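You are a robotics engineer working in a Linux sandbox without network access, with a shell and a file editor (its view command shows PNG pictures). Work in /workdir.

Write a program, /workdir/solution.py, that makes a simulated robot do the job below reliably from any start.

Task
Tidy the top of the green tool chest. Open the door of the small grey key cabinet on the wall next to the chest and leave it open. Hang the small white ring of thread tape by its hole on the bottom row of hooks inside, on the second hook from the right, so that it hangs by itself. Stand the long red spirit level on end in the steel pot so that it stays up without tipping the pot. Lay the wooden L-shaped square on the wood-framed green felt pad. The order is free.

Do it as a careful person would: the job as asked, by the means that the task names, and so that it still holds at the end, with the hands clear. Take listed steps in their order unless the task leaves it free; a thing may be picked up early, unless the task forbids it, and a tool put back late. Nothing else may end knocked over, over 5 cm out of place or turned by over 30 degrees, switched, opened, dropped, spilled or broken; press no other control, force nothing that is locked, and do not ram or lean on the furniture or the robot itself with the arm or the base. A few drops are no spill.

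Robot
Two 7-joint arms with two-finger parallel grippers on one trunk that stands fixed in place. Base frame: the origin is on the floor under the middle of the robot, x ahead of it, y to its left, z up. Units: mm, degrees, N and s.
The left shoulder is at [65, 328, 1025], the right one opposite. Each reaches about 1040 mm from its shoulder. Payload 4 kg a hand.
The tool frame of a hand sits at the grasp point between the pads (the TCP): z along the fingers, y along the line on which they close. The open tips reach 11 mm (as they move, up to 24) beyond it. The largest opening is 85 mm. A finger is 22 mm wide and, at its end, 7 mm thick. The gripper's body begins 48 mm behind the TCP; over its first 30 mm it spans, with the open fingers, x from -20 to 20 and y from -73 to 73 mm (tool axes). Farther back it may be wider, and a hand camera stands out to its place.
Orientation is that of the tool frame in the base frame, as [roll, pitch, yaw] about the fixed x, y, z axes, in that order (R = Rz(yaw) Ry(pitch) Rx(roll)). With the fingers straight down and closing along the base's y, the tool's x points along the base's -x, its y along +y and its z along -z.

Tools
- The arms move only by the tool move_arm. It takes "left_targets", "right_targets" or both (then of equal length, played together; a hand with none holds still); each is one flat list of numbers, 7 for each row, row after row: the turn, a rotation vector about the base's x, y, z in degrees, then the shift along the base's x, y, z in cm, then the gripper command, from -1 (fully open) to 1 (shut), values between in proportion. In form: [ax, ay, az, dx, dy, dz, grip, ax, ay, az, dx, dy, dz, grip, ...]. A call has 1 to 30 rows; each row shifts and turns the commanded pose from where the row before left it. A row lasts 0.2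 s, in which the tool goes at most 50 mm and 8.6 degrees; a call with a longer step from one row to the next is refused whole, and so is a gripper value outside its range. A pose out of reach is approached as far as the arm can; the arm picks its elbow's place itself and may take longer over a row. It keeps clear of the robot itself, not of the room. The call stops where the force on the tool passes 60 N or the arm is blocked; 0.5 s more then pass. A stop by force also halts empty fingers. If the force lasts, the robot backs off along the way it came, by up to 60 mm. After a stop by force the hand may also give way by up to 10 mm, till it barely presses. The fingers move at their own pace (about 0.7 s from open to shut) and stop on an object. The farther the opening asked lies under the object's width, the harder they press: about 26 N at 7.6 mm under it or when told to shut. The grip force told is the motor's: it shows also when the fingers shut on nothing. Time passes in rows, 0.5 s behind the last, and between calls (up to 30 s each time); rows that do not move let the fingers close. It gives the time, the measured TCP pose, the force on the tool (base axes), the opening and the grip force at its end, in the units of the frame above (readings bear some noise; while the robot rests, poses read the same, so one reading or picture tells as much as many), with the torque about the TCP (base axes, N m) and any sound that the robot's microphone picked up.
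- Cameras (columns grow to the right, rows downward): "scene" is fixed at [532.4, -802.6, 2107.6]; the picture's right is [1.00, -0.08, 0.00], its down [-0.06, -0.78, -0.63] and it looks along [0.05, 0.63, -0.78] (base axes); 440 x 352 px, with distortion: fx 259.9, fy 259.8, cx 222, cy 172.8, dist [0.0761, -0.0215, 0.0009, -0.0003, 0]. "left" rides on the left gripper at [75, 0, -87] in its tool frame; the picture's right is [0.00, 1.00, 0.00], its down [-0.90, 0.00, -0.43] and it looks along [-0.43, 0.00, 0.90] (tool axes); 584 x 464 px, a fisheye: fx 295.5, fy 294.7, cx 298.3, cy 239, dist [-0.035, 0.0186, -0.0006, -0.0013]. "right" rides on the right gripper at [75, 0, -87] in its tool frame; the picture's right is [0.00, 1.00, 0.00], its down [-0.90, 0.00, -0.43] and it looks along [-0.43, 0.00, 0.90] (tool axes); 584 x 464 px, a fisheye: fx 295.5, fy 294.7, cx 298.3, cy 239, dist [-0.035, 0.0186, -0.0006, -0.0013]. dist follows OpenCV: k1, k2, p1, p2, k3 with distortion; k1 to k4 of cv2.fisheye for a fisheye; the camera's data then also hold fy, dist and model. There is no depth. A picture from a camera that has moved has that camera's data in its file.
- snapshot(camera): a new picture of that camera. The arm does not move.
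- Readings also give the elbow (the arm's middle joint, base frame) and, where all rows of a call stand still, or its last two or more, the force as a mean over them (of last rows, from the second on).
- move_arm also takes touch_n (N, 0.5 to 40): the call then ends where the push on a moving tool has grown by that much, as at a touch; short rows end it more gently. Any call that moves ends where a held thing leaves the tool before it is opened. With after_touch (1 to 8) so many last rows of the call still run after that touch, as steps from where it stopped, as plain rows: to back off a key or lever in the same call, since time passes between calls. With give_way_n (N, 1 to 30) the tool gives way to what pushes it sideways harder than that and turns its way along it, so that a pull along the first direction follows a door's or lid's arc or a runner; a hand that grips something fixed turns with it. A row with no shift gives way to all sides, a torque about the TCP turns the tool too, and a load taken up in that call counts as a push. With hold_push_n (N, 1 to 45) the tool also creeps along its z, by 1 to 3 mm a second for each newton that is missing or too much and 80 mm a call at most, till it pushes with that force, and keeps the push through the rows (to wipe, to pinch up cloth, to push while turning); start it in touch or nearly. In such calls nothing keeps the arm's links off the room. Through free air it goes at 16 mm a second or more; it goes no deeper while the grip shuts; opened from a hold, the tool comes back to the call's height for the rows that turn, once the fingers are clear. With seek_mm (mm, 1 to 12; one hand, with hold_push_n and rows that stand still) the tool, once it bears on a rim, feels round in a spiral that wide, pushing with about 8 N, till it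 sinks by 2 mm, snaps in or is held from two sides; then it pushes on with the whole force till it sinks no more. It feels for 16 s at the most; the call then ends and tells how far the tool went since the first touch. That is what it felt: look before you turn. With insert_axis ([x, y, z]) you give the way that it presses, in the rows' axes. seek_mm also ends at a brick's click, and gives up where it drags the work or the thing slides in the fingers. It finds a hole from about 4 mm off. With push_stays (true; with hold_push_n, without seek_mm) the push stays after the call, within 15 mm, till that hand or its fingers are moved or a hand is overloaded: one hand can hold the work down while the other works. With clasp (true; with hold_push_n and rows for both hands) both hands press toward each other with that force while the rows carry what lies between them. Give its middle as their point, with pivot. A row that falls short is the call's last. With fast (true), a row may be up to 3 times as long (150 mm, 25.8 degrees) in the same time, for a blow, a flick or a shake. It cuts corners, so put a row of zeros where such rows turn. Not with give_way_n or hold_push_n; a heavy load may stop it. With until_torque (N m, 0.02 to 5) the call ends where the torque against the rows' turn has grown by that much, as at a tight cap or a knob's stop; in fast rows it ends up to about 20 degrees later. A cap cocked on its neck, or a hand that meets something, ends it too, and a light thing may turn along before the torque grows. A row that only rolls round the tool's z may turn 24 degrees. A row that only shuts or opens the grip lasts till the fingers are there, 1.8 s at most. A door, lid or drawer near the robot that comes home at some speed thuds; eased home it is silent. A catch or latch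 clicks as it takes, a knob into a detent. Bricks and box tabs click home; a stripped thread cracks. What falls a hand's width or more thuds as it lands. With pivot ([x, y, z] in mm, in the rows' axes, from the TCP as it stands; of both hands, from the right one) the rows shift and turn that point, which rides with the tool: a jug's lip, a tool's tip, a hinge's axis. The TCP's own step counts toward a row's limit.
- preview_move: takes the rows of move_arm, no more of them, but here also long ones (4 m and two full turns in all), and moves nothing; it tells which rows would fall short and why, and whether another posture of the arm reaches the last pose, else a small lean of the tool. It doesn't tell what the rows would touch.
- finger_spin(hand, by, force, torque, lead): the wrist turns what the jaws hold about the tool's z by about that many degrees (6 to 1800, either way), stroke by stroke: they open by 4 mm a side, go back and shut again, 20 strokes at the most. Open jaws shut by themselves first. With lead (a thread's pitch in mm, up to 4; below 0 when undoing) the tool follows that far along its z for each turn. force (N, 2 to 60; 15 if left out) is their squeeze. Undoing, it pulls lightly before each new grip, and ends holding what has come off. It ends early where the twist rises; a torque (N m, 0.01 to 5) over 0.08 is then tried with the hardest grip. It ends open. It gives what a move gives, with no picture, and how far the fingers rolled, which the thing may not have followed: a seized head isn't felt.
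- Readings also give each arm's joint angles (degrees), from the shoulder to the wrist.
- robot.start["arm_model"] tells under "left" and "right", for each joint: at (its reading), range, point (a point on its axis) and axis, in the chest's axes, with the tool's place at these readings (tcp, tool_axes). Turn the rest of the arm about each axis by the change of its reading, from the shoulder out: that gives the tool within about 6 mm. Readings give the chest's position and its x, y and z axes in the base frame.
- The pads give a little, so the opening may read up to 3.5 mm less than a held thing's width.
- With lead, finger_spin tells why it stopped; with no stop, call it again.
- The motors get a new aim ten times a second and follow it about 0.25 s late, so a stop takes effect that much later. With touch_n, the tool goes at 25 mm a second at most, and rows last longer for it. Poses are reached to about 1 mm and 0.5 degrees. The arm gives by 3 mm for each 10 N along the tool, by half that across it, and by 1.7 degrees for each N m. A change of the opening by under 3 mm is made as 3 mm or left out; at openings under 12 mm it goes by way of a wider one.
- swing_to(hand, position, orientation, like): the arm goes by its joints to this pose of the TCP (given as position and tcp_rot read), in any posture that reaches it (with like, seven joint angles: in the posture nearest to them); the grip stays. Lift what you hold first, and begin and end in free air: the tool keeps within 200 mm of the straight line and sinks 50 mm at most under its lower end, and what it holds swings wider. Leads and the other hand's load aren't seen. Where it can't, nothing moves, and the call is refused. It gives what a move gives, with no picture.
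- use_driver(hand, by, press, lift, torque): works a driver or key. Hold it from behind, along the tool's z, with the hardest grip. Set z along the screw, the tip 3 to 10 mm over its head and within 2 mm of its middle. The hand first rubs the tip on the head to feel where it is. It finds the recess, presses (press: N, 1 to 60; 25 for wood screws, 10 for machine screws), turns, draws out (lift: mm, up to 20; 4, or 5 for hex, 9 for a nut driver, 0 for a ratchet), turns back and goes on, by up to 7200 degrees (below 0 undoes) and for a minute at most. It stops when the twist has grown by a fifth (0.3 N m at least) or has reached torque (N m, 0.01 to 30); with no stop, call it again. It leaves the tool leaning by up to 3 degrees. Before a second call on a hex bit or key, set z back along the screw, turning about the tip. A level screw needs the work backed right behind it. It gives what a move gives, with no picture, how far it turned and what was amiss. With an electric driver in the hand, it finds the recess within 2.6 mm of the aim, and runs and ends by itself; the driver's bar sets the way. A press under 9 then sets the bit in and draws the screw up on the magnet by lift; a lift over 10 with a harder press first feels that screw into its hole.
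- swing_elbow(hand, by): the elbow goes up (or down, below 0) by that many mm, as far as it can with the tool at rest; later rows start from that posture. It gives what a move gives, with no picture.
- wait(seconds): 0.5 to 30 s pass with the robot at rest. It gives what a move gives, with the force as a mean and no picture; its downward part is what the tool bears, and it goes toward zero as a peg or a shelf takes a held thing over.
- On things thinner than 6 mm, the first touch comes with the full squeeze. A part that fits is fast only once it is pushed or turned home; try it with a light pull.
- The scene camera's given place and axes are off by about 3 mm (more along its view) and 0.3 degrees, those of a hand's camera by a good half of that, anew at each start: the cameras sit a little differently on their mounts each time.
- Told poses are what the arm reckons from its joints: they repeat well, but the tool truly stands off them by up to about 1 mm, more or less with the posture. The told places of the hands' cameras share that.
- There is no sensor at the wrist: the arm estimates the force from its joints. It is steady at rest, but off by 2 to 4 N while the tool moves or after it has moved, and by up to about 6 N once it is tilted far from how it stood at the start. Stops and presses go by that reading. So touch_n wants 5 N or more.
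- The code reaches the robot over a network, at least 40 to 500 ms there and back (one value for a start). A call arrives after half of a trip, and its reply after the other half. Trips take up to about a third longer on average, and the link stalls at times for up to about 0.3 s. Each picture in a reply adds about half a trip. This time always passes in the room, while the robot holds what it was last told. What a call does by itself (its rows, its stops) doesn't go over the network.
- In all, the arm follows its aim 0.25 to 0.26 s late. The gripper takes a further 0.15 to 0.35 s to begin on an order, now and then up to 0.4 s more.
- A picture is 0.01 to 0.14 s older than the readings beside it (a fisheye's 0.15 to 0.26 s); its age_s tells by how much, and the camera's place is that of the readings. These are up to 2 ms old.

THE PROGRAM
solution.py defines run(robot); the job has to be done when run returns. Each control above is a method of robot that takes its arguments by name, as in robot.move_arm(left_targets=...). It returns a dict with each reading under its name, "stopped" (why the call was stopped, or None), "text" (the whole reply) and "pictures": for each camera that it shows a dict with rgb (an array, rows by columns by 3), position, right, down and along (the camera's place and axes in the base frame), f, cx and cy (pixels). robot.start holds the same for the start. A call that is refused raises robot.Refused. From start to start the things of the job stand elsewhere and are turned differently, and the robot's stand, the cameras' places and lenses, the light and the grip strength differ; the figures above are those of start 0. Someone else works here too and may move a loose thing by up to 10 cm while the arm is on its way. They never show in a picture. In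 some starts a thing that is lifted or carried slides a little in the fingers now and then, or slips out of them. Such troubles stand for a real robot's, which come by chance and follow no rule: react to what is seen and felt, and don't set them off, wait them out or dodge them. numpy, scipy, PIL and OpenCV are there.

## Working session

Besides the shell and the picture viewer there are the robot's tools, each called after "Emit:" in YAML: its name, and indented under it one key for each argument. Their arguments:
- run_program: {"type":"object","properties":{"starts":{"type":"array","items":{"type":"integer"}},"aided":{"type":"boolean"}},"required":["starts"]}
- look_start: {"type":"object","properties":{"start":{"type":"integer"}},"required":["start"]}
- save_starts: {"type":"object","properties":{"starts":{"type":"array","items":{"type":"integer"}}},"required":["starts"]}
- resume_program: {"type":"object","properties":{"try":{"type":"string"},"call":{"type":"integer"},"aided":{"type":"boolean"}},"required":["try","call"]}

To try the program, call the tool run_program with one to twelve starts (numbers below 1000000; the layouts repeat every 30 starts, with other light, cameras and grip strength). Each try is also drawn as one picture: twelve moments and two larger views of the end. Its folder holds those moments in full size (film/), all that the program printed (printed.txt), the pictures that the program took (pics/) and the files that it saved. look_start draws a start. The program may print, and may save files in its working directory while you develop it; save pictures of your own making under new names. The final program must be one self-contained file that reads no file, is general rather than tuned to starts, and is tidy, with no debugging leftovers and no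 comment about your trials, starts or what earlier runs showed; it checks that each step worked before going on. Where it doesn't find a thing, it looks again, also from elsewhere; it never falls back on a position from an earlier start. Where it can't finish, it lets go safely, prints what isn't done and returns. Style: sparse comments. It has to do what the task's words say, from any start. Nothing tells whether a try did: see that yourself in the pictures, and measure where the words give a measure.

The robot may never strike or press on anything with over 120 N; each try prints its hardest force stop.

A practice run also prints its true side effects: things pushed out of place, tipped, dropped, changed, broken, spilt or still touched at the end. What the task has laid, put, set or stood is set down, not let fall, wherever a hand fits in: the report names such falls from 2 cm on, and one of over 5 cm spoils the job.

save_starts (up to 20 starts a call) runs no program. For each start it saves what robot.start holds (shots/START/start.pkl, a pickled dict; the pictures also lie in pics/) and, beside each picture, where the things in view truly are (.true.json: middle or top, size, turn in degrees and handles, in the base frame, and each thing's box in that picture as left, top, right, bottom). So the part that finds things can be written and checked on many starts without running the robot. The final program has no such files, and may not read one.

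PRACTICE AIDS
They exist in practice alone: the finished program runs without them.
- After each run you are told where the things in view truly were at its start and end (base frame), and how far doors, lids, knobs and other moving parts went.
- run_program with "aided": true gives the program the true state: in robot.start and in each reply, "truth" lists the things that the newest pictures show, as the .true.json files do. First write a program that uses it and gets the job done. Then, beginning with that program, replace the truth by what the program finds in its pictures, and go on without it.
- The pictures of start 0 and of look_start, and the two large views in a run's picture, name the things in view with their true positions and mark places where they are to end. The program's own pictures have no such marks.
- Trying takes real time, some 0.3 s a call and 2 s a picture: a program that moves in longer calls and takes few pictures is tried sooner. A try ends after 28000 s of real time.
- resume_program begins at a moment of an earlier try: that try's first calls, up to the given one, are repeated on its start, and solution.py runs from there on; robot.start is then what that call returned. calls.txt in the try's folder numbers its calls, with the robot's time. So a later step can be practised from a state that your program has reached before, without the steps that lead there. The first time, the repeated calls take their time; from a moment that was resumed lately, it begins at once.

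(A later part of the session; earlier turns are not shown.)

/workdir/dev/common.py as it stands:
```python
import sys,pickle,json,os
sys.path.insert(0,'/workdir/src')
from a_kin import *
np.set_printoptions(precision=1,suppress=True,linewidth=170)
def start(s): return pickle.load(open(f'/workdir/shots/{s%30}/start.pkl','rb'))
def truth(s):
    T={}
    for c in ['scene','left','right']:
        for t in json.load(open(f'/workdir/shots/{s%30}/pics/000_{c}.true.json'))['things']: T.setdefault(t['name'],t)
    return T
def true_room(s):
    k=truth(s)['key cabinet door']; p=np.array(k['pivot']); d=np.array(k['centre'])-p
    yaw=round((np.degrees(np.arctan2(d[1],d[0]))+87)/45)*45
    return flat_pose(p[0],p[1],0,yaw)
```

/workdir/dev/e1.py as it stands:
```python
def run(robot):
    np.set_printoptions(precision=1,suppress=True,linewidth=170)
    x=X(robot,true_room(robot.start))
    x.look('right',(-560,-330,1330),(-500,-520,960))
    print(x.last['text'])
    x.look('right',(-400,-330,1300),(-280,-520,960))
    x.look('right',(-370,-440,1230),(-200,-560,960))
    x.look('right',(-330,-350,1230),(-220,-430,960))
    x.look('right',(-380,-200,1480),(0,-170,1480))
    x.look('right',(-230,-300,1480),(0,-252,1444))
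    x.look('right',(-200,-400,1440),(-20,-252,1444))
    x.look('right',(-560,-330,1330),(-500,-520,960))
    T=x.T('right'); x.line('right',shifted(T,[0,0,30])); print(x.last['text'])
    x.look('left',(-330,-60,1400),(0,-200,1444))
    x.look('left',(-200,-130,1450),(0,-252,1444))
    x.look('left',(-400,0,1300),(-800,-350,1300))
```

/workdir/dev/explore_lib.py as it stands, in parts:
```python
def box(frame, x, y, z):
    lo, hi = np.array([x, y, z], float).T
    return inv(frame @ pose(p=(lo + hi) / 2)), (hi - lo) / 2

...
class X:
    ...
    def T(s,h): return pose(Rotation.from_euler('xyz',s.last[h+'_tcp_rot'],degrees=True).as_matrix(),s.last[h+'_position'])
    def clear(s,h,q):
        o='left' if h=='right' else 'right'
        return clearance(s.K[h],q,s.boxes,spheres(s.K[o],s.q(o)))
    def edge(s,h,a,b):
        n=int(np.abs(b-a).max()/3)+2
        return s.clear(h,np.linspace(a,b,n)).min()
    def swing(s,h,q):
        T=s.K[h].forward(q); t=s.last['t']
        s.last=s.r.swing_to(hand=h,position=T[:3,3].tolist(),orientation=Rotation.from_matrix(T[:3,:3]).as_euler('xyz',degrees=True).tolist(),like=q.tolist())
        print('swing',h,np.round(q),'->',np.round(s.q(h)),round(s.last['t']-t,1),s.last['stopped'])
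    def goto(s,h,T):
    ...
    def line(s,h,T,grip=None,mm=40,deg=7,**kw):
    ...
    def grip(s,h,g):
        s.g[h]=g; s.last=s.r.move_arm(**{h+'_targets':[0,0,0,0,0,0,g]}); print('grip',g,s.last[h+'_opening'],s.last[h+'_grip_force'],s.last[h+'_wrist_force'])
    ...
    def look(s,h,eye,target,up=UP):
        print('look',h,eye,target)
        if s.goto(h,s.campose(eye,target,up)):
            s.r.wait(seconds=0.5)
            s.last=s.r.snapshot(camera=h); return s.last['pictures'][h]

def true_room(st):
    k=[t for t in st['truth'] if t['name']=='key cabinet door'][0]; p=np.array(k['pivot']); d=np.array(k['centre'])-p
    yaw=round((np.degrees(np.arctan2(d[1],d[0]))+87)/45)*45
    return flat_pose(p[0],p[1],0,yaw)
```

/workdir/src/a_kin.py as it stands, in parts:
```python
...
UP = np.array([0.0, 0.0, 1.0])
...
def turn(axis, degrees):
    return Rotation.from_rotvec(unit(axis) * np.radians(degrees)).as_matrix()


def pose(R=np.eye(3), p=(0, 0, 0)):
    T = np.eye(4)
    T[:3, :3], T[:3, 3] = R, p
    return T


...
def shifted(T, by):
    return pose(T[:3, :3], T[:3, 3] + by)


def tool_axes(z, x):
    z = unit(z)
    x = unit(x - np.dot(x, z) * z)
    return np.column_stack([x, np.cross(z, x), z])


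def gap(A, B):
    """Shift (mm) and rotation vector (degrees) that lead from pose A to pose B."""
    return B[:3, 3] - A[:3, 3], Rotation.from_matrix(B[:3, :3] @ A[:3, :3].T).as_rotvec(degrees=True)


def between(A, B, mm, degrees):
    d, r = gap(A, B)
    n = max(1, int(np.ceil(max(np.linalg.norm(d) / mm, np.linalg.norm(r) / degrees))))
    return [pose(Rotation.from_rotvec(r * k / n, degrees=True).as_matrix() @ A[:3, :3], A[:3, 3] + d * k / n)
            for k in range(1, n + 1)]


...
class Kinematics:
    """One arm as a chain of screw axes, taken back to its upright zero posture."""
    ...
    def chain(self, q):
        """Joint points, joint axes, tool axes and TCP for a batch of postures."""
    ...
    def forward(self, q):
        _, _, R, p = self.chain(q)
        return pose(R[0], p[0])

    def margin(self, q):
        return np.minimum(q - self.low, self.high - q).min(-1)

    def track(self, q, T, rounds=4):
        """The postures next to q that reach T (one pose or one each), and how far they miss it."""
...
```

```bash
cd /workdir; sed -i "s/s.last=s.r.snapshot(camera=h); return s.last\['pictures'\]\[h\]/return s.r.snapshot(camera=h)['pictures'][h]/" dev/explore_lib.py; cat src/a_kin.py dev/explore_lib.py dev/e1.py > solution.py; ls -R runs/004_start0; cat runs/004_start0/calls.txt
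```

```text
runs/004_start0:
calls.txt
film
film.png
pics
printed.txt
solution.py

runs/004_start0/film:
00_0s.png
01_0s.png
02_0s.png
03_5s.png
04_5s.png
05_5s.png
06_5s.png
07_5s.png
08_5s.png
09_10s.png
10_10s.png
11_10s.png

runs/004_start0/pics:
000_left.json
000_left.png
000_right.json
000_right.png
000_scene.json
000_scene.png
006_right.json
006_right.png
1 2.6 s swing_to
2 5.4 s swing_to
3 8.2 s swing_to
4 9.5 s wait
5 9.9 s snapshot
```

Emit:
run_program:
  starts: [0]
  aided: true

```text
start 0: the program crashed; ended at 52 s after 27 calls; force stops 0; side effects: none; picture: runs/005_start0/film.png
truly, at the start (base frame, mm): key cabinet door middle [791.0, 196.0, 1480.0], turned to 0.0 degrees (shut 0.0, open 105.0); thread tape middle [863.0, -141.0, 968.0], turned 45.0 degrees; spirit level middle [718.0, -428.0, 986.0], turned 45.0 degrees; stick pot middle [750.0, -190.0, 1025.0], turned 99.0 degrees; clamping square middle [610.0, -379.0, 969.0], turned 170.0 degrees; felted display panel middle [969.0, -219.0, 969.0], turned 45.0 degrees; first aid cabinet door middle [416.0, 486.0, 1480.0], turned to 0.0 degrees (shut 0.0, open 105.0); top tool cabinet drawer middle [729.0, -305.0, 872.0], slid to 0.0 (shut 0.0, open 375.0)
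truly, at the end (base frame, mm): key cabinet door middle [791.0, 196.0, 1480.0], turned to 0.0 degrees (shut 0.0, open 105.0); thread tape middle [863.0, -141.0, 968.0], turned 45.0 degrees; spirit level middle [718.0, -428.0, 986.0], turned 45.0 degrees; stick pot middle [750.0, -190.0, 1025.0], turned 99.0 degrees; clamping square middle [610.0, -379.0, 969.0], turned 170.0 degrees; felted display panel middle [969.0, -219.0, 969.0], turned 45.0 degrees; top tool cabinet drawer middle [729.0, -305.0, 872.0], slid to 0.0 (shut 0.0, open 375.0); first aid cabinet door middle [416.0, 486.0, 1480.0], turned to 0.0 degrees (shut 0.0, open 105.0)
truly, parts that move: key cabinet door turns from 0 (shut) to 105 (open) degrees: 0 at the start, 0 to 0 on the way, 0 at the end; first aid cabinet door turns from 0 (shut) to 105 (open) degrees: 0 at the start, 0 to 0 on the way, 0 at the end; top tool cabinet drawer slides from 0 (shut) to 375 (open) mm: 0 at the start, 0 to 0 on the way, 0 at the end; second tool cabinet drawer slides from 0 (shut) to 375 (open) mm: 0 at the start, 0 to 0 on the way, 0 at the end; third tool cabinet drawer slides from 0 (shut) to 375 (open) mm: 0 at the start, 0 to 0 on the way, 0 at the end
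 ] [ 67.  59. 145.  98. -69.  83.  30.] 3.1 None F [2.4, -0.7, 0.8] open 85.1 []
t: 38.3
left_position: [374.0, 335.4, 1129.2]
left_tcp_rot: [-180.0, 0.1, -179.9]
left_wrist_force: [1.2, -0.8, 0.6]
left_torque: [0.1, 0.14, -0.09]
left_opening: 85.1
left_grip_force: 0.0
left_joint angles: [109.1, -33.3, 66.5, 92.8, 30.8, 100.1, 139.5]
left_elbow: [142.0, 540.1, 1380.1]
right_position: [540.7, -346.0, 1248.2]
right_tcp_rot: [179.7, -53.7, -27.2]
right_wrist_force: [2.4, -0.7, 0.8]
right_torque: [0.24, 0.37, 0.0]
right_opening: 85.1
right_grip_force: 0.0
right_joint angles: [67.1, 58.7, 145.1, 98.3, -69.4, 82.8, 30.3]
right_elbow: [216.0, -3.1, 1240.0]
right joints allow a turn about the tool's z of: [210.0, -220.0]
chest position: [-0.1, -0.1, 1024.9]
chest axes: [[1.0, 0.0, 0.0], [0.0, 1.0, 0.0], [0.0, 0.0, 1.0]]
look left (-330, -60, 1400) (0, -200, 1444)
swing left [ 86. -23.  45.  89. -10.  55. 125.] -> [ 86. -23.  45.  88.  -9.  56. 125.] 3.5 None
swing left [ 62. -13.  23.  85. -50.  10. 111.] -> [ 63. -13.  24.  85. -50.  10. 111.] 3.2 None
swing left [ 39.  -3.   2.  81. -90. -35.  97.] -> [ 47.  -3.   9.  81. -90. -36.  97.] 3.4 None
swing left [ 36.  17. -17.  87. -63. -73.  82.] -> [ 37.  16. -15.  88. -63. -72.  82.] 2.8 None
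Traceback (most recent call last):
  File "solution.py", line 256, in run
    x.look('left',(-330,-60,1400),(0,-200,1444))
    ~~~~~~^^^^^^^^^^^^^^^^^^^^^^^^^^^^^^^^^^^^^^
  File "solution.py", line 235, in look
    if s.goto(h,s.campose(eye,target,up)):
       ~~~~~~^^^^^^^^^^^^^^^^^^^^^^^^^^^^
  File "solution.py", line 215, in goto
    for k in range(1,n+1): s.swing(h,a+(g-a)*k/n)
                           ~~~~~~~^^^^^^^^^^^^^^^
  File "solution.py", line 196, in swing
    s.last=s.r.swing_to(hand=h,position=T[:3,3].tolist(),orientation=Rotation.from_matrix(T[:3,:3]).as_euler('xyz',degrees=True).tolist(),like=q.tolist())
           ~~~~~~~~~~~~^^^^^^^^^^^^^^^^^^^^^^^^^^^^^^^^^^^^^^^^^^^^^^^^^^^^^^^^^^^^^^^^^^^^^^^^^^^^^^^^^^^^^^^^^^^^^^^^^^^^^^^^^^^^^^^^^^^^^^^^^^^^^^^^^^^
Refused: it found no way there; nothing moved
```

```bash
cd /workdir; head -32 runs/005_start0/printed.txt; ls runs/005_start0/pics; cat > dev/mont.py <<'E'
import sys,cv2,numpy as np
out=sys.argv[1]; cols=int(sys.argv[2]); sc=float(sys.argv[3]); fs=sys.argv[4:]
ims=[]
for f in fs:
    im=cv2.imread(f)
    if ims: im=cv2.resize(im,ims[0].shape[1::-1],interpolation=cv2.INTER_CUBIC)
    else: im=cv2.resize(im,None,fx=sc,fy=sc,interpolation=cv2.INTER_CUBIC if sc>1 else cv2.INTER_AREA)
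    cv2.putText(im,f.split('/')[-1][:-4],(4,14),0,0.45,(0,255,255),1); ims.append(im)
while len(ims)%cols: ims.append(np.zeros_like(ims[0]))
cv2.imwrite('/workdir/pics/'+out+'.png',np.vstack([np.hstack(ims[i:i+cols]) for i in range(0,len(ims),cols)]))
E
python3 dev/mont.py a 3 1 $(ls runs/005_start0/pics/*right.png | tail -n +2)
```

```text
look right (-560, -330, 1330) (-500, -520, 960)
swing right [102.  -9.  86.  96.   3.  96.  95.] -> [103. -10.  86.  96.   4.  96.  94.] 2.6 None
swing right [ 88.  24. 113. 100. -31.  84.  62.] -> [ 89.  23. 112. 100. -30.  83.  61.] 2.8 None
swing right [ 74.  57. 139. 104. -66.  72.  29.] -> [ 75.  56. 138. 104. -64.  70.  28.] 2.8 None
t: 8.2
left_position: [374.0, 335.4, 1129.2]
left_tcp_rot: [-180.0, 0.1, -179.9]
left_wrist_force: [0.5, -0.5, 0.9]
left_torque: [0.16, 0.07, 0.02]
left_opening: 85.1
left_grip_force: 0.1
left_joint angles: [109.1, -33.3, 66.5, 92.8, 30.8, 100.1, 139.5]
left_elbow: [142.2, 540.0, 1380.0]
right_position: [540.0, -345.9, 1218.5]
right_tcp_rot: [180.0, -53.8, -27.4]
right_wrist_force: [3.4, 0.6, 2.6]
right_torque: [0.22, 0.59, -0.25]
right_opening: 85.1
right_grip_force: 0.1
right_joint angles: [75.4, 55.5, 138.1, 103.8, -64.0, 69.7, 28.5]
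right_elbow: [164.0, 3.9, 1260.2]
chest position: [-0.1, -0.1, 1024.9]
chest axes: [[1.0, 0.0, 0.0], [0.0, 1.0, 0.0], [0.0, 0.0, 1.0]]
look right (-400, -330, 1300) (-280, -520, 960)
swing right [ 72.  61. 123.  97. -82.  63.  30.] -> [ 73.  59. 121.  97. -80.  60.  29.] 3.7 None
look right (-370, -440, 1230) (-200, -560, 960)
swing right [  48.   61.  103.   97. -117.   72.   70.] -> [  48.   58.  101.   97. -116.   69.   72.] 5.2 None
look right (-330, -350, 1230) (-220, -430, 960)
no clear ik
look right (-380, -200, 1480) (0, -170, 1480)
swing right [  67.   46.  102.   99. -160.   87.   90.] -> [  68.   39.   94.  100. -155.   84.   98.] 5.2 None
look right (-230, -300, 1480) (0, -252, 1444)
000_left.json
000_left.png
000_right.json
000_right.png
000_scene.json
000_scene.png
006_right.json
006_right.png
010_right.json
010_right.png
014_right.json
014_right.png
018_right.json
018_right.png
022_right.json
022_right.png
027_right.json
027_right.png
```

View /workdir/pics/a.png

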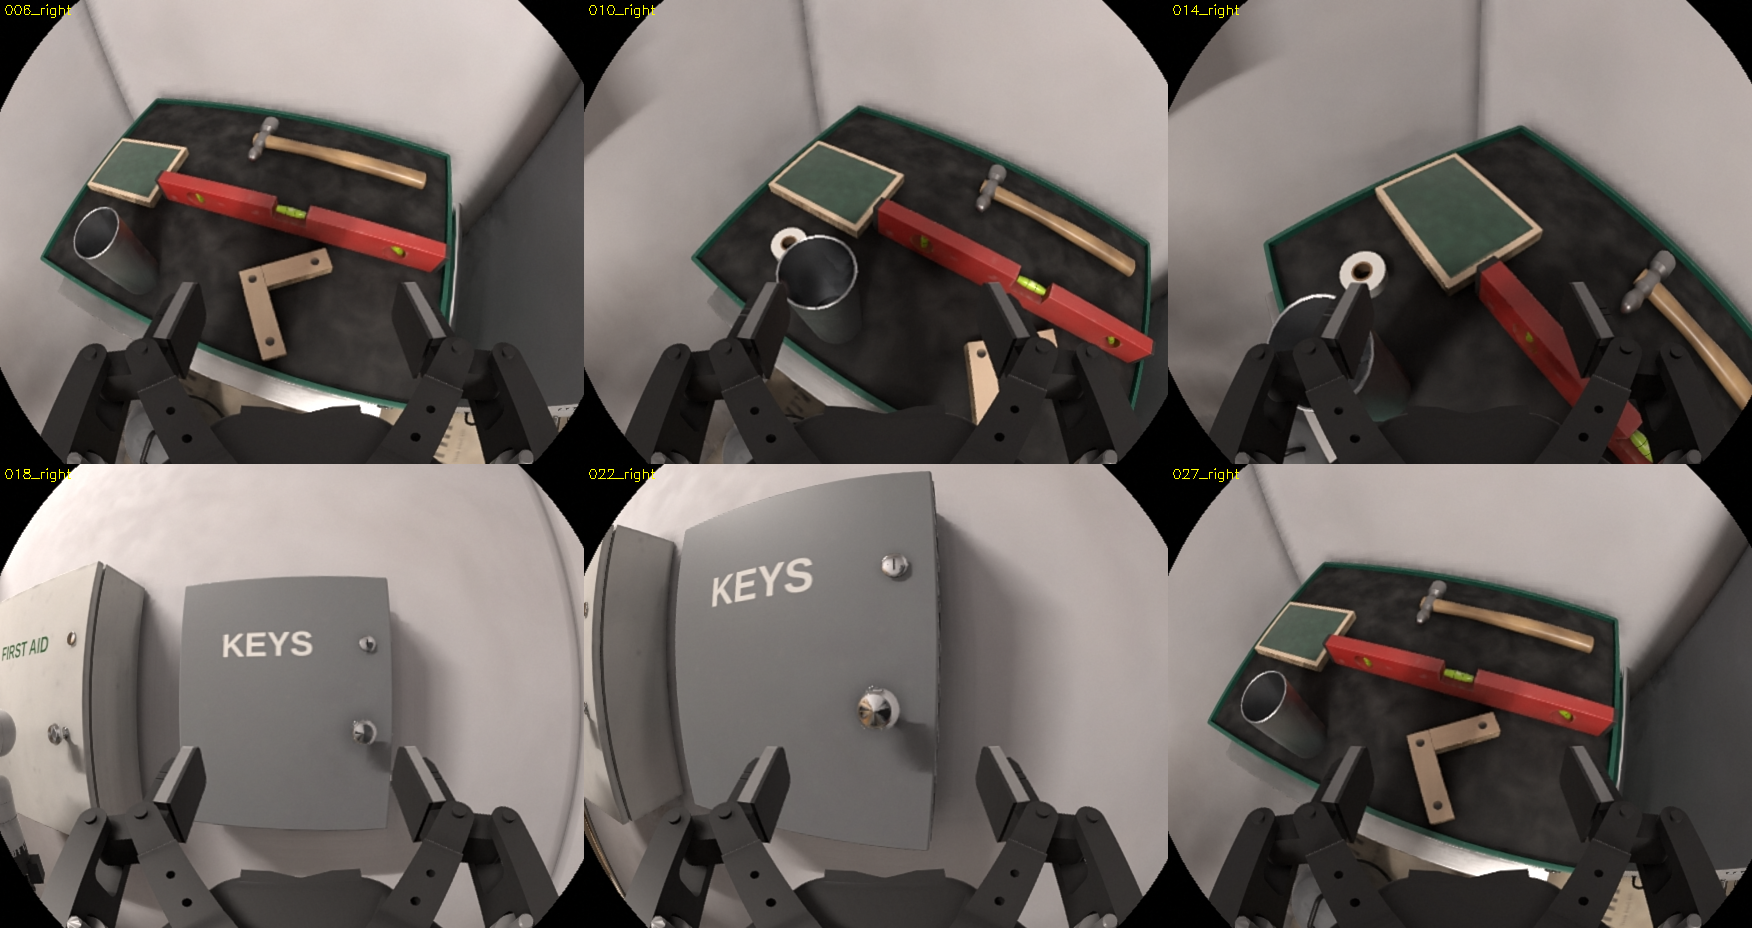

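```bash
cd /workdir; grep -E "^(look|swing|line|no )" runs/005_start0/printed.txt | sed -n 10,22p; cat > dev/e2.py <<'E'
def run(robot):
    np.set_printoptions(precision=1,suppress=True,linewidth=170)
    x=X(robot,true_room(robot.start)); room=x.room; h='right'
    x.look('right',(-230,-300,1480),(0,-252,1444))
    x.look('right',(-130,-370,1440),(20,-330,1444))
    x.look('right',(-130,-300,1330),(0,-252,1400))
    knob=np.array([-25,-252.5,1444.])
    def hand(th,az,back=0):
        p=turn(UP,-th)@knob
        z=turn(UP,az)@np.array([1.,0,0]); R=tool_axes(z,np.cross(z,UP))
        return room@pose(R,p-back*z)
    x.goto(h,hand(0,-10,90))
    robot.snapshot(camera=h)
    x.line(h,hand(0,-10,40),grip=-0.3); robot.snapshot(camera=h)
    x.line(h,hand(0,-10,5),mm=10,touch_n=10); robot.snapshot(camera=h)
    x.grip(h,1); robot.snapshot(camera=h)
    for th in [1,2,3,5,10,15,20,27,34,41,48,55,62,69,76,83,90]:
        x.line(h,hand(th,-10-th*0.3,5),mm=8)
        if th in (20,48,76,90): robot.snapshot(camera=h)
    x.grip(h,-0.3)
    x.line(h,hand(90,-37,80)); robot.snapshot(camera=h)
    x.grip(h,-1)
    x.boxes[2]=box(room,(0,80),(-305,5),(1280,1680)); x.boxes.append(box(room,(-305,0),(-20,50),(1280,1680)))
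    x.look('right',(-420,-170,1480),(50,-170,1450))
    x.look('right',(-230,-220,1450),(50,-170,1400))
    x.look('right',(-120,-210,1420),(50,-190,1380))
    x.look('right',(-120,-300,1380),(50,-200,1380))
    x.look('right',(-120,-130,1380),(50,-150,1380))
    robot.snapshot(camera='scene')
E
cat src/a_kin.py dev/explore_lib.py dev/e2.py > solution.py
```

```text
no clear ik
look right (-380, -200, 1480) (0, -170, 1480)
swing right [  67.   46.  102.   99. -160.   87.   90.] -> [  68.   39.   94.  100. -155.   84.   98.] 5.2 None
look right (-230, -300, 1480) (0, -252, 1444)
swing right [  37.   52.   80.   56. -157.   74.   81.] -> [  32.   44.   57.   56. -142.   68.   91.] 4.8 None
look right (-200, -400, 1440) (-20, -252, 1444)
no ik
look right (-560, -330, 1330) (-500, -520, 960)
swing right [  49.   54.  102.   80. -108.   76.   62.] -> [  49.   51.   98.   80. -105.   73.   64.] 4.9 None
swing right [ 65.  63. 146. 104. -73.  85.  33.] -> [ 68.  62. 144. 104. -72.  81.  33.] 3.2 None
line right 1 err [-0.3  0.8 -0.2] [-0.  -0.1  0. ] [ 67.  59. 145.  98. -69.  83.  30.] 3.1 None F [2.4, -0.7, 0.8] open 85.1 []
look left (-330, -60, 1400) (0, -200, 1444)
swing left [ 86. -23.  45.  89. -10.  55. 125.] -> [ 86. -23.  45.  88.  -9.  56. 125.] 3.5 None
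```

Emit:
run_program:
  starts: [0]
  aided: true

```text
start 0: the program crashed; ended at 10 s after 4 calls; force stops 0; side effects: none; picture: runs/006_start0/film.png
truly, at the start (base frame, mm): key cabinet door middle [791.0, 196.0, 1480.0], turned to 0.0 degrees (shut 0.0, open 105.0); thread tape middle [863.0, -141.0, 968.0], turned 45.0 degrees; spirit level middle [718.0, -428.0, 986.0], turned 45.0 degrees; stick pot middle [750.0, -190.0, 1025.0], turned 99.0 degrees; clamping square middle [610.0, -379.0, 969.0], turned 170.0 degrees; felted display panel middle [969.0, -219.0, 969.0], turned 45.0 degrees; first aid cabinet door middle [416.0, 486.0, 1480.0], turned to 0.0 degrees (shut 0.0, open 105.0); top tool cabinet drawer middle [729.0, -305.0, 872.0], slid to 0.0 (shut 0.0, open 375.0)
truly, at the end (base frame, mm): key cabinet door middle [791.0, 196.0, 1480.0], turned to 0.0 degrees (shut 0.0, open 105.0); thread tape middle [863.0, -141.0, 968.0], turned 45.0 degrees; spirit level middle [718.0, -428.0, 986.0], turned 45.0 degrees; stick pot middle [750.0, -190.0, 1025.0], turned 99.0 degrees; clamping square middle [610.0, -379.0, 969.0], turned 170.0 degrees; felted display panel middle [969.0, -219.0, 969.0], turned 45.0 degrees; first aid cabinet door middle [416.0, 486.0, 1480.0], turned to 0.0 degrees (shut 0.0, open 105.0)
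truly, parts that move: key cabinet door turns from 0 (shut) to 105 (open) degrees: 0 at the start, 0 to 0 on the way, 0 at the end; first aid cabinet door turns from 0 (shut) to 105 (open) degrees: 0 at the start, 0 to 0 on the way, 0 at the end; top tool cabinet drawer slides from 0 (shut) to 375 (open) mm: 0 at the start, 0 to 0 on the way, 0 at the end
look right (-230, -300, 1480) (0, -252, 1444)
swing right [ 93. -22.  52.  83.  -4.  96. 121.] -> [ 93. -22.  52.  83.  -4.  96. 122.] 3.1 None
swing right [ 69.  -2.  44.  74. -45.  84. 115.] -> [ 67.  -2.  42.  74. -45.  84. 115.] 3.0 None
swing right [ 45.  19.  36.  65. -86.  72. 108.] -> [ 44.  19.  33.  64. -85.  71. 108.] 3.1 None
Traceback (most recent call last):
  File "solution.py", line 246, in run
    x.look('right',(-230,-300,1480),(0,-252,1444))
    ~~~~~~^^^^^^^^^^^^^^^^^^^^^^^^^^^^^^^^^^^^^^^^
  File "solution.py", line 235, in look
    if s.goto(h,s.campose(eye,target,up)):
       ~~~~~~^^^^^^^^^^^^^^^^^^^^^^^^^^^^
  File "solution.py", line 215, in goto
    for k in range(1,n+1): s.swing(h,a+(g-a)*k/n)
                           ~~~~~~~^^^^^^^^^^^^^^^
  File "solution.py", line 196, in swing
    s.last=s.r.swing_to(hand=h,position=T[:3,3].tolist(),orientation=Rotation.from_matrix(T[:3,:3]).as_euler('xyz',degrees=True).tolist(),like=q.tolist())
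           ~~~~~~~~~~~~^^^^^^^^^^^^^^^^^^^^^^^^^^^^^^^^^^^^^^^^^^^^^^^^^^^^^^^^^^^^^^^^^^^^^^^^^^^^^^^^^^^^^^^^^^^^^^^^^^^^^^^^^^^^^^^^^^^^^^^^^^^^^^^^^^^
Refused: it found no way there; nothing moved
```

```bash
cd /workdir; cat > dev/e3.py <<'E'
def run(robot):
    import pickle
    np.set_printoptions(precision=1,suppress=True,linewidth=170)
    x=X(robot,true_room(robot.start)); room=x.room; h='right'; K=x.K[h]
    r=robot.preview_move(right_targets=[0,0,0,5,5,10,-1, 0,-40,0,10,5,10,-1]); print({k:v for k,v in r.items()})
    r=robot.preview_move(right_targets=[0,0,0,50,5,10,-1, 0,-40,0,10,5,10,-1]); print(r['text'])
    log=[]; rng=np.random.default_rng(1)
    for h in ['right','left']:
      K=x.K[h]
      for it in range(70):
        q=x.q(h); T=x.T(h)
        for k in range(500):
            if it%5==4:
                g=q+rng.normal(0,25,7)
                if K.margin(g)>8 and x.edge(h,q,g)>50 and K.forward(g)[0,3]>200: break
            else:
                sc=rng.choice([0.1,0.4,1])
                B=pose(Rotation.from_rotvec(rng.normal(0,15*sc,3),degrees=True).as_matrix()@T[:3,:3],T[:3,3]+rng.normal(0,70*sc,3))
                g=q; ok=B[0,3]>200
                for C in between(T,B,20,4):
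                    g,miss=K.track(g,C); ok&=miss[0]<1 and K.margin(g)[0]>3 and x.clear(h,g)[0]>55
                if ok: break
        else: continue
        t=x.last['t']
        if it%5==4:
            try: x.swing(h,g); log.append((h,'swing',q,g,x.q(h),x.last['t']-t))
            except robot.Refused as e: print('refused',q,g,e); log.append((h,'refused',q,g,q,0))
        else:
            mm=rng.choice([10,40]); x.line(h,B,mm=mm,deg=mm/5); log.append((h,'line',q,(T,B,mm,g[0]),x.q(h),x.last['t']-t))
            if it%10==0:
                x.last=robot.move_arm(**{h+'_targets':[0,0,0,0,0,0,-1]*10}); print('still',x.q(h))
    pickle.dump(log,open('log.pkl','wb'))
E
cat src/a_kin.py dev/explore_lib.py dev/e3.py > solution.py
```

```text
(no output)
```

Emit:
run_program:
  starts: [0]
  aided: true

```text
start 0: the program ran to its end; ended at 1 s after 2 calls; force stops 0; side effects: none; picture: runs/007_start0/film.png
truly, at the start (base frame, mm): key cabinet door middle [791.0, 196.0, 1480.0], turned to 0.0 degrees (shut 0.0, open 105.0); thread tape middle [863.0, -141.0, 968.0], turned 45.0 degrees; spirit level middle [718.0, -428.0, 986.0], turned 45.0 degrees; stick pot middle [750.0, -190.0, 1025.0], turned 99.0 degrees; clamping square middle [610.0, -379.0, 969.0], turned 170.0 degrees; felted display panel middle [969.0, -219.0, 969.0], turned 45.0 degrees; first aid cabinet door middle [416.0, 486.0, 1480.0], turned to 0.0 degrees (shut 0.0, open 105.0); top tool cabinet drawer middle [729.0, -305.0, 872.0], slid to 0.0 (shut 0.0, open 375.0)
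truly, at the end (base frame, mm): key cabinet door middle [791.0, 196.0, 1480.0], turned to 0.0 degrees (shut 0.0, open 105.0); thread tape middle [863.0, -141.0, 968.0], turned 45.0 degrees; spirit level middle [718.0, -428.0, 986.0], turned 45.0 degrees; stick pot middle [750.0, -190.0, 1025.0], turned 99.0 degrees; clamping square middle [610.0, -379.0, 969.0], turned 170.0 degrees; felted display panel middle [969.0, -219.0, 969.0], turned 45.0 degrees; first aid cabinet door middle [416.0, 486.0, 1480.0], turned to 0.0 degrees (shut 0.0, open 105.0); top tool cabinet drawer middle [729.0, -305.0, 872.0], slid to 0.0 (shut 0.0, open 375.0)
truly, parts that move: key cabinet door turns from 0 (shut) to 105 (open) degrees: 0 at the start, 0 to 0 on the way, 0 at the end; first aid cabinet door turns from 0 (shut) to 105 (open) degrees: 0 at the start, 0 to 0 on the way, 0 at the end; top tool cabinet drawer slides from 0 (shut) to 375 (open) mm: 0 at the start, 0 to 0 on the way, 0 at the end
{'stopped': None, 'text': 'every row is in reach', 'every row is in reach': '', 'truth': [{'name': 'key cabinet door', 'centre': [791.0, 196.0, 1480.0], 'handles': [[841.0, 100.0, 1444.0]], 'moves': 'turns', 'axis': [0.0, 0.0, -1.0], 'pivot': [680.0, 296.0, 1480.0], 'now': 0.0, 'shut_open': [0.0, 105.0]}, {'name': 'thread tape', 'centre': [863.0, -141.0, 968.0], 'size': [54.0, 54.0, 16.0], 'yaw': 45.0, 'tilt': 0, 'foot_top_z': [960.0, 976.0]}, {'name': 'spirit level', 'centre': [718.0, -428.0, 986.0], 'size': [450.0, 22.0, 52.0], 'yaw': 45.0, 'tilt': 0, 'foot_top_z': [960.0, 1012.0]}, {'name': 'stick pot', 'centre': [750.0, -190.0, 1025.0], 'size': [70.0, 67.0, 130.0], 'yaw': 99.0, 'tilt': 0, 'foot_top_z': [960.0, 1090.0]}, {'name': 'clamping square', 'centre': [610.0, -379.0,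 969.0], 'size': [120.0, 120.0, 18.0], 'yaw': 170.0, 'tilt': 0, 'foot_top_z': [960.0, 978.0]}, {'name': 'felted display panel', 'centre': [969.0, -219.0, 969.0], 'size': [180.0, 130.0, 18.0], 'yaw': 45.0, 'tilt': 0, 'foot_top_z': [960.0, 978.0]}, {'name': 'first aid cabinet door', 'centre': [416.0, 486.0, 1480.0], 'handles': [[488.0, 369.0, 1434.0]], 'moves': 'turns', 'axis': [0.0, 0.0, -1.0], 'pivot': [284.0, 607.0, 1480.0], 'now': 0.0, 'shut_open': [0.0, 105.0]}, {'name': 'top tool cabinet drawer', 'centre': [729.0, -305.0, 872.0], 'handles': [[614.0, -190.0, 912.0]], 'moves': 'slides', 'axis': [-0.71, 0.71, 0.0], 'now': 0.0, 'shut_open': [0.0, 375.0]}], 'pictures': {}}
right hand would fall short: row 1, 2 (row 1: joint 6, 7 at its end (1 is at the shoulder); short by 265.0 mm and 0.0 degrees; no clear posture reaches the last pose from here)
```

```bash
cd /workdir; python3 - <<'E'
s=open('dev/e3.py').read()
s=s.replace("      K=x.K[h]\n","      K=x.K[h]\n      x.line(h,shifted(x.T(h),[0,0,120])); print(x.clear(h,x.q(h)))\n").replace(">50",">30").replace(">55",">35")
s=s.replace("    r=robot.preview_move(right_targets=[0,0,0,5,5,10,-1, 0,-40,0,10,5,10,-1]); print({k:v for k,v in r.items()})\n","")
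open('dev/e3.py','w').write(s)
E
cat src/a_kin.py dev/explore_lib.py dev/e3.py > solution.py
```

```text
(no output)
```

Emit:
run_program:
  starts: [0]
  aided: true

```text
start 0: the program ran to its end; ended at 150 s after 80 calls; force stops 0; side effects: none; picture: runs/008_start0/film.png
truly, at the start (base frame, mm): key cabinet door middle [791.0, 196.0, 1480.0], turned to 0.0 degrees (shut 0.0, open 105.0); thread tape middle [863.0, -141.0, 968.0], turned 45.0 degrees; spirit level middle [718.0, -428.0, 986.0], turned 45.0 degrees; stick pot middle [750.0, -190.0, 1025.0], turned 99.0 degrees; clamping square middle [610.0, -379.0, 969.0], turned 170.0 degrees; felted display panel middle [969.0, -219.0, 969.0], turned 45.0 degrees; first aid cabinet door middle [416.0, 486.0, 1480.0], turned to 0.0 degrees (shut 0.0, open 105.0); top tool cabinet drawer middle [729.0, -305.0, 872.0], slid to 0.0 (shut 0.0, open 375.0)
truly, at the end (base frame, mm): key cabinet door middle [791.0, 196.0, 1480.0], turned to 0.0 degrees (shut 0.0, open 105.0); thread tape middle [863.0, -141.0, 968.0], turned 45.0 degrees; spirit level middle [718.0, -428.0, 986.0], turned 45.0 degrees; stick pot middle [750.0, -190.0, 1025.0], turned 99.0 degrees; clamping square middle [610.0, -379.0, 969.0], turned 170.0 degrees; felted display panel middle [969.0, -219.0, 969.0], turned 45.0 degrees; first aid cabinet door middle [416.0, 486.0, 1480.0], turned to 0.0 degrees (shut 0.0, open 105.0)
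truly, parts that move: key cabinet door turns from 0 (shut) to 105 (open) degrees: 0 at the start, 0 to 0 on the way, 0 at the end; first aid cabinet door turns from 0 (shut) to 105 (open) degrees: 0 at the start, 0 to 0 on the way, 0 at the end; top tool cabinet drawer slides from 0 (shut) to 375 (open) mm: 0 at the start, 0 to 0 on the way, 0 at the end; top left locker door turns from 0 (shut) to 105 (open) degrees: 0 at the start, 0 to 0 on the way, 0 at the end
.9  78.1 121.4]
line right 3 err [0.3 0.2 0.8] [-0.1 -0.3  0. ] [ 37. -22.  24.  98. -12.  70. 115.] 1.4 None F [2.0, 1.3, 2.2] open 85.1 []
line right 22 err [-0.7  1.5 -1.1] [0.  0.2 0.1] [ 33. -41.  -2. 129.   2.  63. 113.] 5.3 None F [1.2, 0.4, 2.9] open 85.1 []
line right 2 err [ 0.2 -0.9 -1. ] [ 0.1 -0.4  0.1] [ 32. -41.  -3. 128.   4.  62. 112.] 1.2 None F [0.7, 0.1, 0.8] open 85.1 []
swing right [-22. -28. -14.  91.  23.  69.  99.] -> [-19. -28. -13.  91.  25.  70.  98.] 3.4 None
line right 3 err [ 0.6 -0.2  0.4] [-0.2  0.2 -0. ] [ -6. -49.  -0. 114.  14.  57.  96.] 1.7 None F [4.6, 0.5, 2.2] open 85.1 []
line right 6 err [0.3 0.1 0.2] [ 0.3 -0.1 -0.1] [-24. -46. -25. 130.   7.  61.  81.] 2.3 None F [3.2, -0.1, 3.3] open 85.1 []
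line right 12 err [-0.2 -0.1 -0.1] [-0.2  0.   0.2] [ -6. -44.  -8. 136.  -2.  61.  93.] 3.3 None F [3.2, -0.4, 1.4] open 85.1 []
line right 2 err [-0.   0.3  0.1] [ 0.1 -0.1 -0.1] [ -4. -43.  -4. 137.  -3.  61.  94.] 1.3 None F [1.4, 0.2, 1.1] open 85.1 []
swing right [-18. -53.  -1. 116. -24.  80. 100.] -> [-15. -53.  -1. 115. -22.  79.  96.] 2.0 None
line right 2 err [ 0.1 -0.5  0.7] [-0.   0.1  0.2] [-17. -55.  -2. 118. -24.  76.  94.] 1.2 None F [2.5, -0.1, 0.1] open 85.1 []
still [-16.9 -55.1  -2.3 118.  -23.8  76.1  94.1]
line right 1 err [-0.1  0.4  0.4] [-0.2 -0.1 -0.3] [-14. -56.   2. 121. -24.  75.  96.] 1.1 None F [1.7, 0.8, 0.5] open 85.1 []
line right 3 err [ 0.2  0.  -0.1] [-0.1  0.1  0.1] [-16. -59.  -0. 123. -25.  71.  95.] 1.5 None F [1.8, 1.1, 1.3] open 85.1 []
line right 1 err [-0.3 -0.4 -0.2] [0.2 0.1 0.3] [-18. -57.  -1. 121. -24.  74.  92.] 1.0 None F [2.3, 1.7, 1.2] open 85.1 []
swing right [-19. -62. -24. 119. -41.  68.  90.] -> [-18. -62. -25. 119. -40.  68.  88.] 2.2 None
line right 1 err [-0.6  0.2  0.5] [-0.1 -0.2 -0.1] [-18. -62. -25. 118. -41.  67.  88.] 1.0 None F [2.2, 0.7, 2.5] open 85.1 []
line right 3 err [ 0.1 -0.  -0.5] [0.1 0.2 0.2] [-16. -63. -22. 128. -57.  57.  84.] 1.5 None F [1.7, 1.8, 1.1] open 85.1 []
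line right 1 err [-0.   0.3  0.3] [-0.1  0.1 -0.2] [-16. -63. -21. 126. -57.  58.  83.] 1.0 None F [2.6, 1.3, 0.8] open 85.1 []
line right 2 err [-0.2 -0.2 -0.1] [-0.1  0.   0.1] [-18. -64. -24. 126. -57.  58.  82.] 1.3 None F [3.0, 0.3, 1.2] open 85.1 []
swing right [-34. -43. -54. 126. -78.  51.  72.] -> [-32. -41. -54. 126. -78.  49.  71.] 2.4 None
line left 3 err [-0.5 -0.6  0. ] [0.1 0.  0. ] [114. -24.  72.  68.  26. 118. 150.] 1.5 None F [0.1, -0.3, 0.6] open 85.1 []
[14.9]
```

```bash
cd /workdir/dev; cat > t2.py <<'E'
from common import *
d=start(0); chest=pose(np.array(d['chest axes']).T,d['chest position'])
KK={h:Kinematics(d['arm_model'][h],chest) for h in ['left','right']}
log=pickle.load(open('../runs/008_start0/log.pkl','rb'))
def null(K,q):
    P,A,R,p=K.chain(q); J=np.concatenate([np.cross(A,p[:,None]-P)/300,A],2)[0].T
    n=np.linalg.svd(J)[2][-1]; return n*np.sign(n[0])
for h,kind,q,g,q1,t in log[:75]:
    K=KK[h]
    if kind=='line':
        T,B,mm,gp=g; n=null(K,q1)
        print(kind,mm,int(np.linalg.norm(gap(T,B)[0])),int(np.linalg.norm(gap(T,B)[1])),q1.round(0),'dev %.1f'%(n@(q1-gp)),'move %.0f'%np.linalg.norm(q1-q),'n',np.round(n*10).astype(int))
    else: print(kind,(q1-g).round(0),'%.0f'%np.abs(g-q).max(),round(t,1), 'n.(q0-g) %.1f'%(null(K,q1)@(q-g)),'dev %.1f'%(null(K,q1)@(q1-g)))
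E
python3 t2.py
```

```text
line 40 88 10 [104. -31.  66.  87.  26.  95. 142.] dev 0.7 move 33 n [ 4 -4 -3  0  4  3 -6]
line 10 57 9 [ 98. -25.  57.  99.  27.  83. 130.] dev 0.3 move 24 n [ 6 -4  0  0  4  3 -5]
line 10 19 13 [ 99. -20.  57.  98.  32.  89. 136.] dev -0.5 move 11 n [ 7 -3  2  0  3  3 -5]
line 40 42 31 [122. -27.  88.  86.  16. 107. 149.] dev 0.1 move 49 n [ 1 -4 -6  0  3  2 -6]
swing [ 0. -0. -1. -0.  1.  1. -0.] 42 2.8 n.(q0-g) -15.4 dev 1.8
line 10 45 8 [ 98. -22.  72.  65.  35.  80. 117.] dev 2.0 move 43 n [ 3 -3 -4  0  7  3 -4]
line 40 55 17 [ 68. -30.  39.  91.  42.  59. 100.] dev 0.4 move 59 n [ 6 -2  0  0  6  3 -4]
line 40 91 43 [ 93. -29.  54.  71.  29.  97. 136.] dev -0.5 move 64 n [ 5 -3 -3  0  5  2 -5]
line 40 6 3 [ 95. -27.  57.  69.  29. 100. 136.] dev -0.0 move 5 n [ 5 -3 -3  0  5  2 -5]
swing [-1.  0. -0.  0. -0. -0.  0.] 29 2.3 n.(q0-g) 7.0 dev -0.8
line 40 6 1 [ 80. -30.  28.  58.  23.  92. 137.] dev -0.0 move 1 n [ 6 -1 -2  0  6  2 -4]
line 40 4 2 [ 78. -31.  26.  62.  24.  89. 136.] dev 0.1 move 6 n [ 6 -1 -2  0  6  2 -4]
line 10 107 22 [ 66. -34.  29.  82.  28.  72. 119.] dev -0.5 move 35 n [ 6 -2 -1  0  6  2 -5]
line 10 17 2 [ 65. -33.  30.  84.  29.  70. 118.] dev -0.1 move 4 n [ 6 -2  0  0  6  2 -5]
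swing [-0.  0. -0. -0. -0.  0.  0.] 19 2.0 n.(q0-g) 15.0 dev -0.7
line 40 6 1 [ 55. -25.  22.  85.  36.  48. 134.] dev -0.0 move 5 n [ 6 -1  2  0  6  2 -4]
line 10 9 3 [ 54. -26.  19.  86.  39.  48. 134.] dev 0.1 move 4 n [ 6 -1  2  0  6  2 -4]
line 40 112 6 [ 42. -27.  -4.  95.  48.  50. 120.] dev -0.4 move 32 n [ 7  0  2  0  5  3 -4]
line 40 43 6 [ 39. -34.   0. 110.  55.  31. 112.] dev -0.2 move 28 n [ 6  0  1  0  6  3 -5]
swing [ 4. -0.  4.  0. -1. -0.  1.] 36 2.9 n.(q0-g) 19.0 dev 5.3
line 10 8 3 [ 34.   2. -12.  88.  39.  33.  84.] dev 0.0 move 10 n [ 7  0  7  0 -1  0  0]
line 10 43 8 [ 41.   5. -15.  82.  54.  44.  78.] dev -0.0 move 21 n [ 7  0  7  0 -1 -1  1]
line 10 117 23 [ 41.   2. -13.  85.  81.  25.  58.] dev -0.7 move 39 n [7 0 7 0 0 0 0]
line 10 9 1 [ 41.   1. -13.  88.  86.  24.  53.] dev -0.1 move 8 n [7 0 7 0 0 0 0]
swing [-1.  0. -1. -0.  0.  0. -0.] 30 2.6 n.(q0-g) -14.3 dev -1.1
line 40 9 3 [30. 19. 13. 70. 92. 28. 74.] dev -0.4 move 12 n [ 5  0  8  0 -2 -2  0]
line 40 37 9 [ 15.  23.  -6.  55.  65.  34. 109.] dev -11.3 move 53 n [ 4  0  7  0 -5 -2  2]
line 40 28 8 [ 18.  31.  -8.  39.  59.  47. 112.] dev 0.2 move 24 n [ 3  0  7  0 -6 -2  1]
line 40 8 2 [ 18.  29.  -7.  42.  61.  43. 109.] dev -0.1 move 7 n [ 3  0  7  0 -6 -2  1]
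refused [  5. -15.  -8.   9. -25.  15.  -7.] 25 0 n.(q0-g) 6.9 dev 6.9
line 40 12 2 [ 18.  34.  -9.  33.  57.  49. 116.] dev -0.0 move 14 n [ 2  0  7  0 -6 -1  1]
line 40 39 7 [ 26.  29.   6.  43.  55.  49. 104.] dev 12.6 move 23 n [ 3  0  7  0 -5 -2  2]
line 10 26 5 [24. 25.  7. 51. 55. 44. 96.] dev -0.0 move 13 n [ 4  0  7  0 -5 -2  2]
line 40 2 1 [24. 24.  7. 53. 55. 43. 95.] dev 0.0 move 3 n [ 4  0  7  0 -5 -2  2]
swing [-1.  0. -0. -1. -2.  1.  1.] 38 2.7 n.(q0-g) -3.7 dev -0.6
line 10 13 9 [ 34.  -7.  13.  32.  49.  46. 103.] dev 1.4 move 28 n [ 8  0  4  0  5  1 -1]
line 10 20 3 [ 31. -10.   6.  39.  56.  44. 100.] dev -0.4 move 13 n [ 8  0  3  0  5  2 -1]
line 40 25 11 [ 34.  -0.   6.  19.  52.  57. 120.] dev 0.3 move 33 n [7 0 7 0 0 0 0]
line 40 16 2 [ 27.   2.  12.  12.  35.  56. 125.] dev -1.3 move 21 n [ 6  0  8  0 -2  0  0]
swing [ 0. -0. -0.  1.  1. -1. -0.] 30 2.5 n.(q0-g) -22.0 dev -0.2
line 10 49 7 [ 54.  20.  13.  57.  14.  55. 122.] dev -0.7 move 29 n [ 4  0  7  0 -4  0  2]
line 10 5 3 [ 52.  22.  11.  52.  11.  59. 127.] dev -0.2 move 9 n [ 4  0  7  0 -5  0  2]
line 40 30 9 [ 42.  29.   6.  34.   2.  74. 142.] dev -0.6 move 32 n [ 3  0  8  0 -6  0  2]
line 40 57 15 [ 46.  37.  10.  18.   3.  78. 124.] dev -0.5 move 26 n [ 1  0  7  0 -6  0  1]
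swing [-0. -1. -6.  1.  5. -1. -0.] 24 2.4 n.(q0-g) -29.8 dev -7.9
line 10 14 2 [ 62.  31.  28.   8.  -9. 101. 100.] dev -0.1 move 6 n [ 1  0  7  0 -7  0  1]
line 10 14 3 [ 67.  26.  29.  21.  -6.  94. 104.] dev -0.9 move 17 n [ 2  0  8  0 -6  0  1]
line 40 13 1 [ 62.  30.  27.  12.  -9.  99. 105.] dev -0.3 move 12 n [ 1  0  8  0 -6  0  1]
line 10 71 11 [ 67.  12.  32.  51. -11.  68. 109.] dev 5.0 move 54 n [ 5  0  8  0 -3  0  2]
swing [ 1. -0.  1.  0. -0. -0.  0.] 23 2.4 n.(q0-g) 21.7 dev 0.8
line 40 78 7 [ 43.  -6.  24.  79.  -6.  78. 121.] dev -0.6 move 13 n [ 8 -1  6  0  1  0 -1]
line 40 88 18 [ 37. -22.  24.  98. -12.  70. 115.] dev -3.3 move 29 n [ 7 -1  3  0  4 -1 -4]
line 10 213 27 [ 33. -41.  -2. 129.   2.  63. 113.] dev 0.1 move 47 n [ 7  0  1  0  4  0 -6]
line 10 15 3 [ 32. -41.  -3. 128.   4.  62. 112.] dev 0.2 move 3 n [ 6  0  1  0  4  0 -6]
swing [ 2.  0.  1. -0.  2.  1. -1.] 54 3.4 n.(q0-g) 22.2 dev 3.3
line 40 108 20 [ -6. -49.  -0. 114.  14.  57.  96.] dev 1.3 move 40 n [ 5  0 -1  0  5  1 -6]
line 40 203 25 [-24. -46. -25. 130.   7.  61.  81.] dev -1.2 move 39 n [ 6  2  0  0  4  1 -7]
line 10 68 22 [ -6. -44.  -8. 136.  -2.  61.  93.] dev -0.4 move 29 n [ 6  1  1  0  4  0 -7]
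line 10 9 3 [ -4. -43.  -4. 137.  -3.  61.  94.] dev 0.1 move 4 n [ 6  0  1  0  3  0 -7]
swing [ 3.  0. -1. -0.  2. -1. -3.] 21 2.0 n.(q0-g) 24.9 dev 5.2
line 10 10 3 [-17. -55.  -2. 118. -24.  76.  94.] dev 0.2 move 6 n [ 6  0 -1  0  4 -3 -6]
line 40 13 2 [-14. -56.   2. 121. -24.  75.  96.] dev 0.3 move 6 n [ 6  0 -1  0  3 -3 -6]
line 10 6 4 [-16. -59.  -0. 123. -25.  71.  95.] dev 0.2 move 6 n [ 6  0 -2  0  4 -3 -6]
line 40 4 3 [-18. -57.  -1. 121. -24.  74.  92.] dev 0.3 move 5 n [ 6  0 -2  0  4 -3 -6]
swing [ 1.  0. -1. -0.  1. -1. -1.] 23 2.2 n.(q0-g) -1.3 dev 2.1
line 40 13 2 [-18. -62. -25. 118. -41.  67.  88.] dev 0.3 move 2 n [ 5  2 -2  0  4 -4 -5]
line 40 29 22 [-16. -63. -22. 128. -57.  57.  84.] dev 0.0 move 22 n [ 5  2 -2  0  4 -6 -4]
line 40 11 0 [-16. -63. -21. 126. -57.  58.  83.] dev 0.3 move 2 n [ 5  2 -2  0  4 -6 -4]
line 10 15 2 [-18. -64. -24. 126. -57.  58.  82.] dev 0.3 move 4 n [ 5  2 -2  0  4 -6 -4]
swing [ 2.  1. -0.  0.  1. -2. -1.] 30 2.4 n.(q0-g) -7.7 dev 3.3
```

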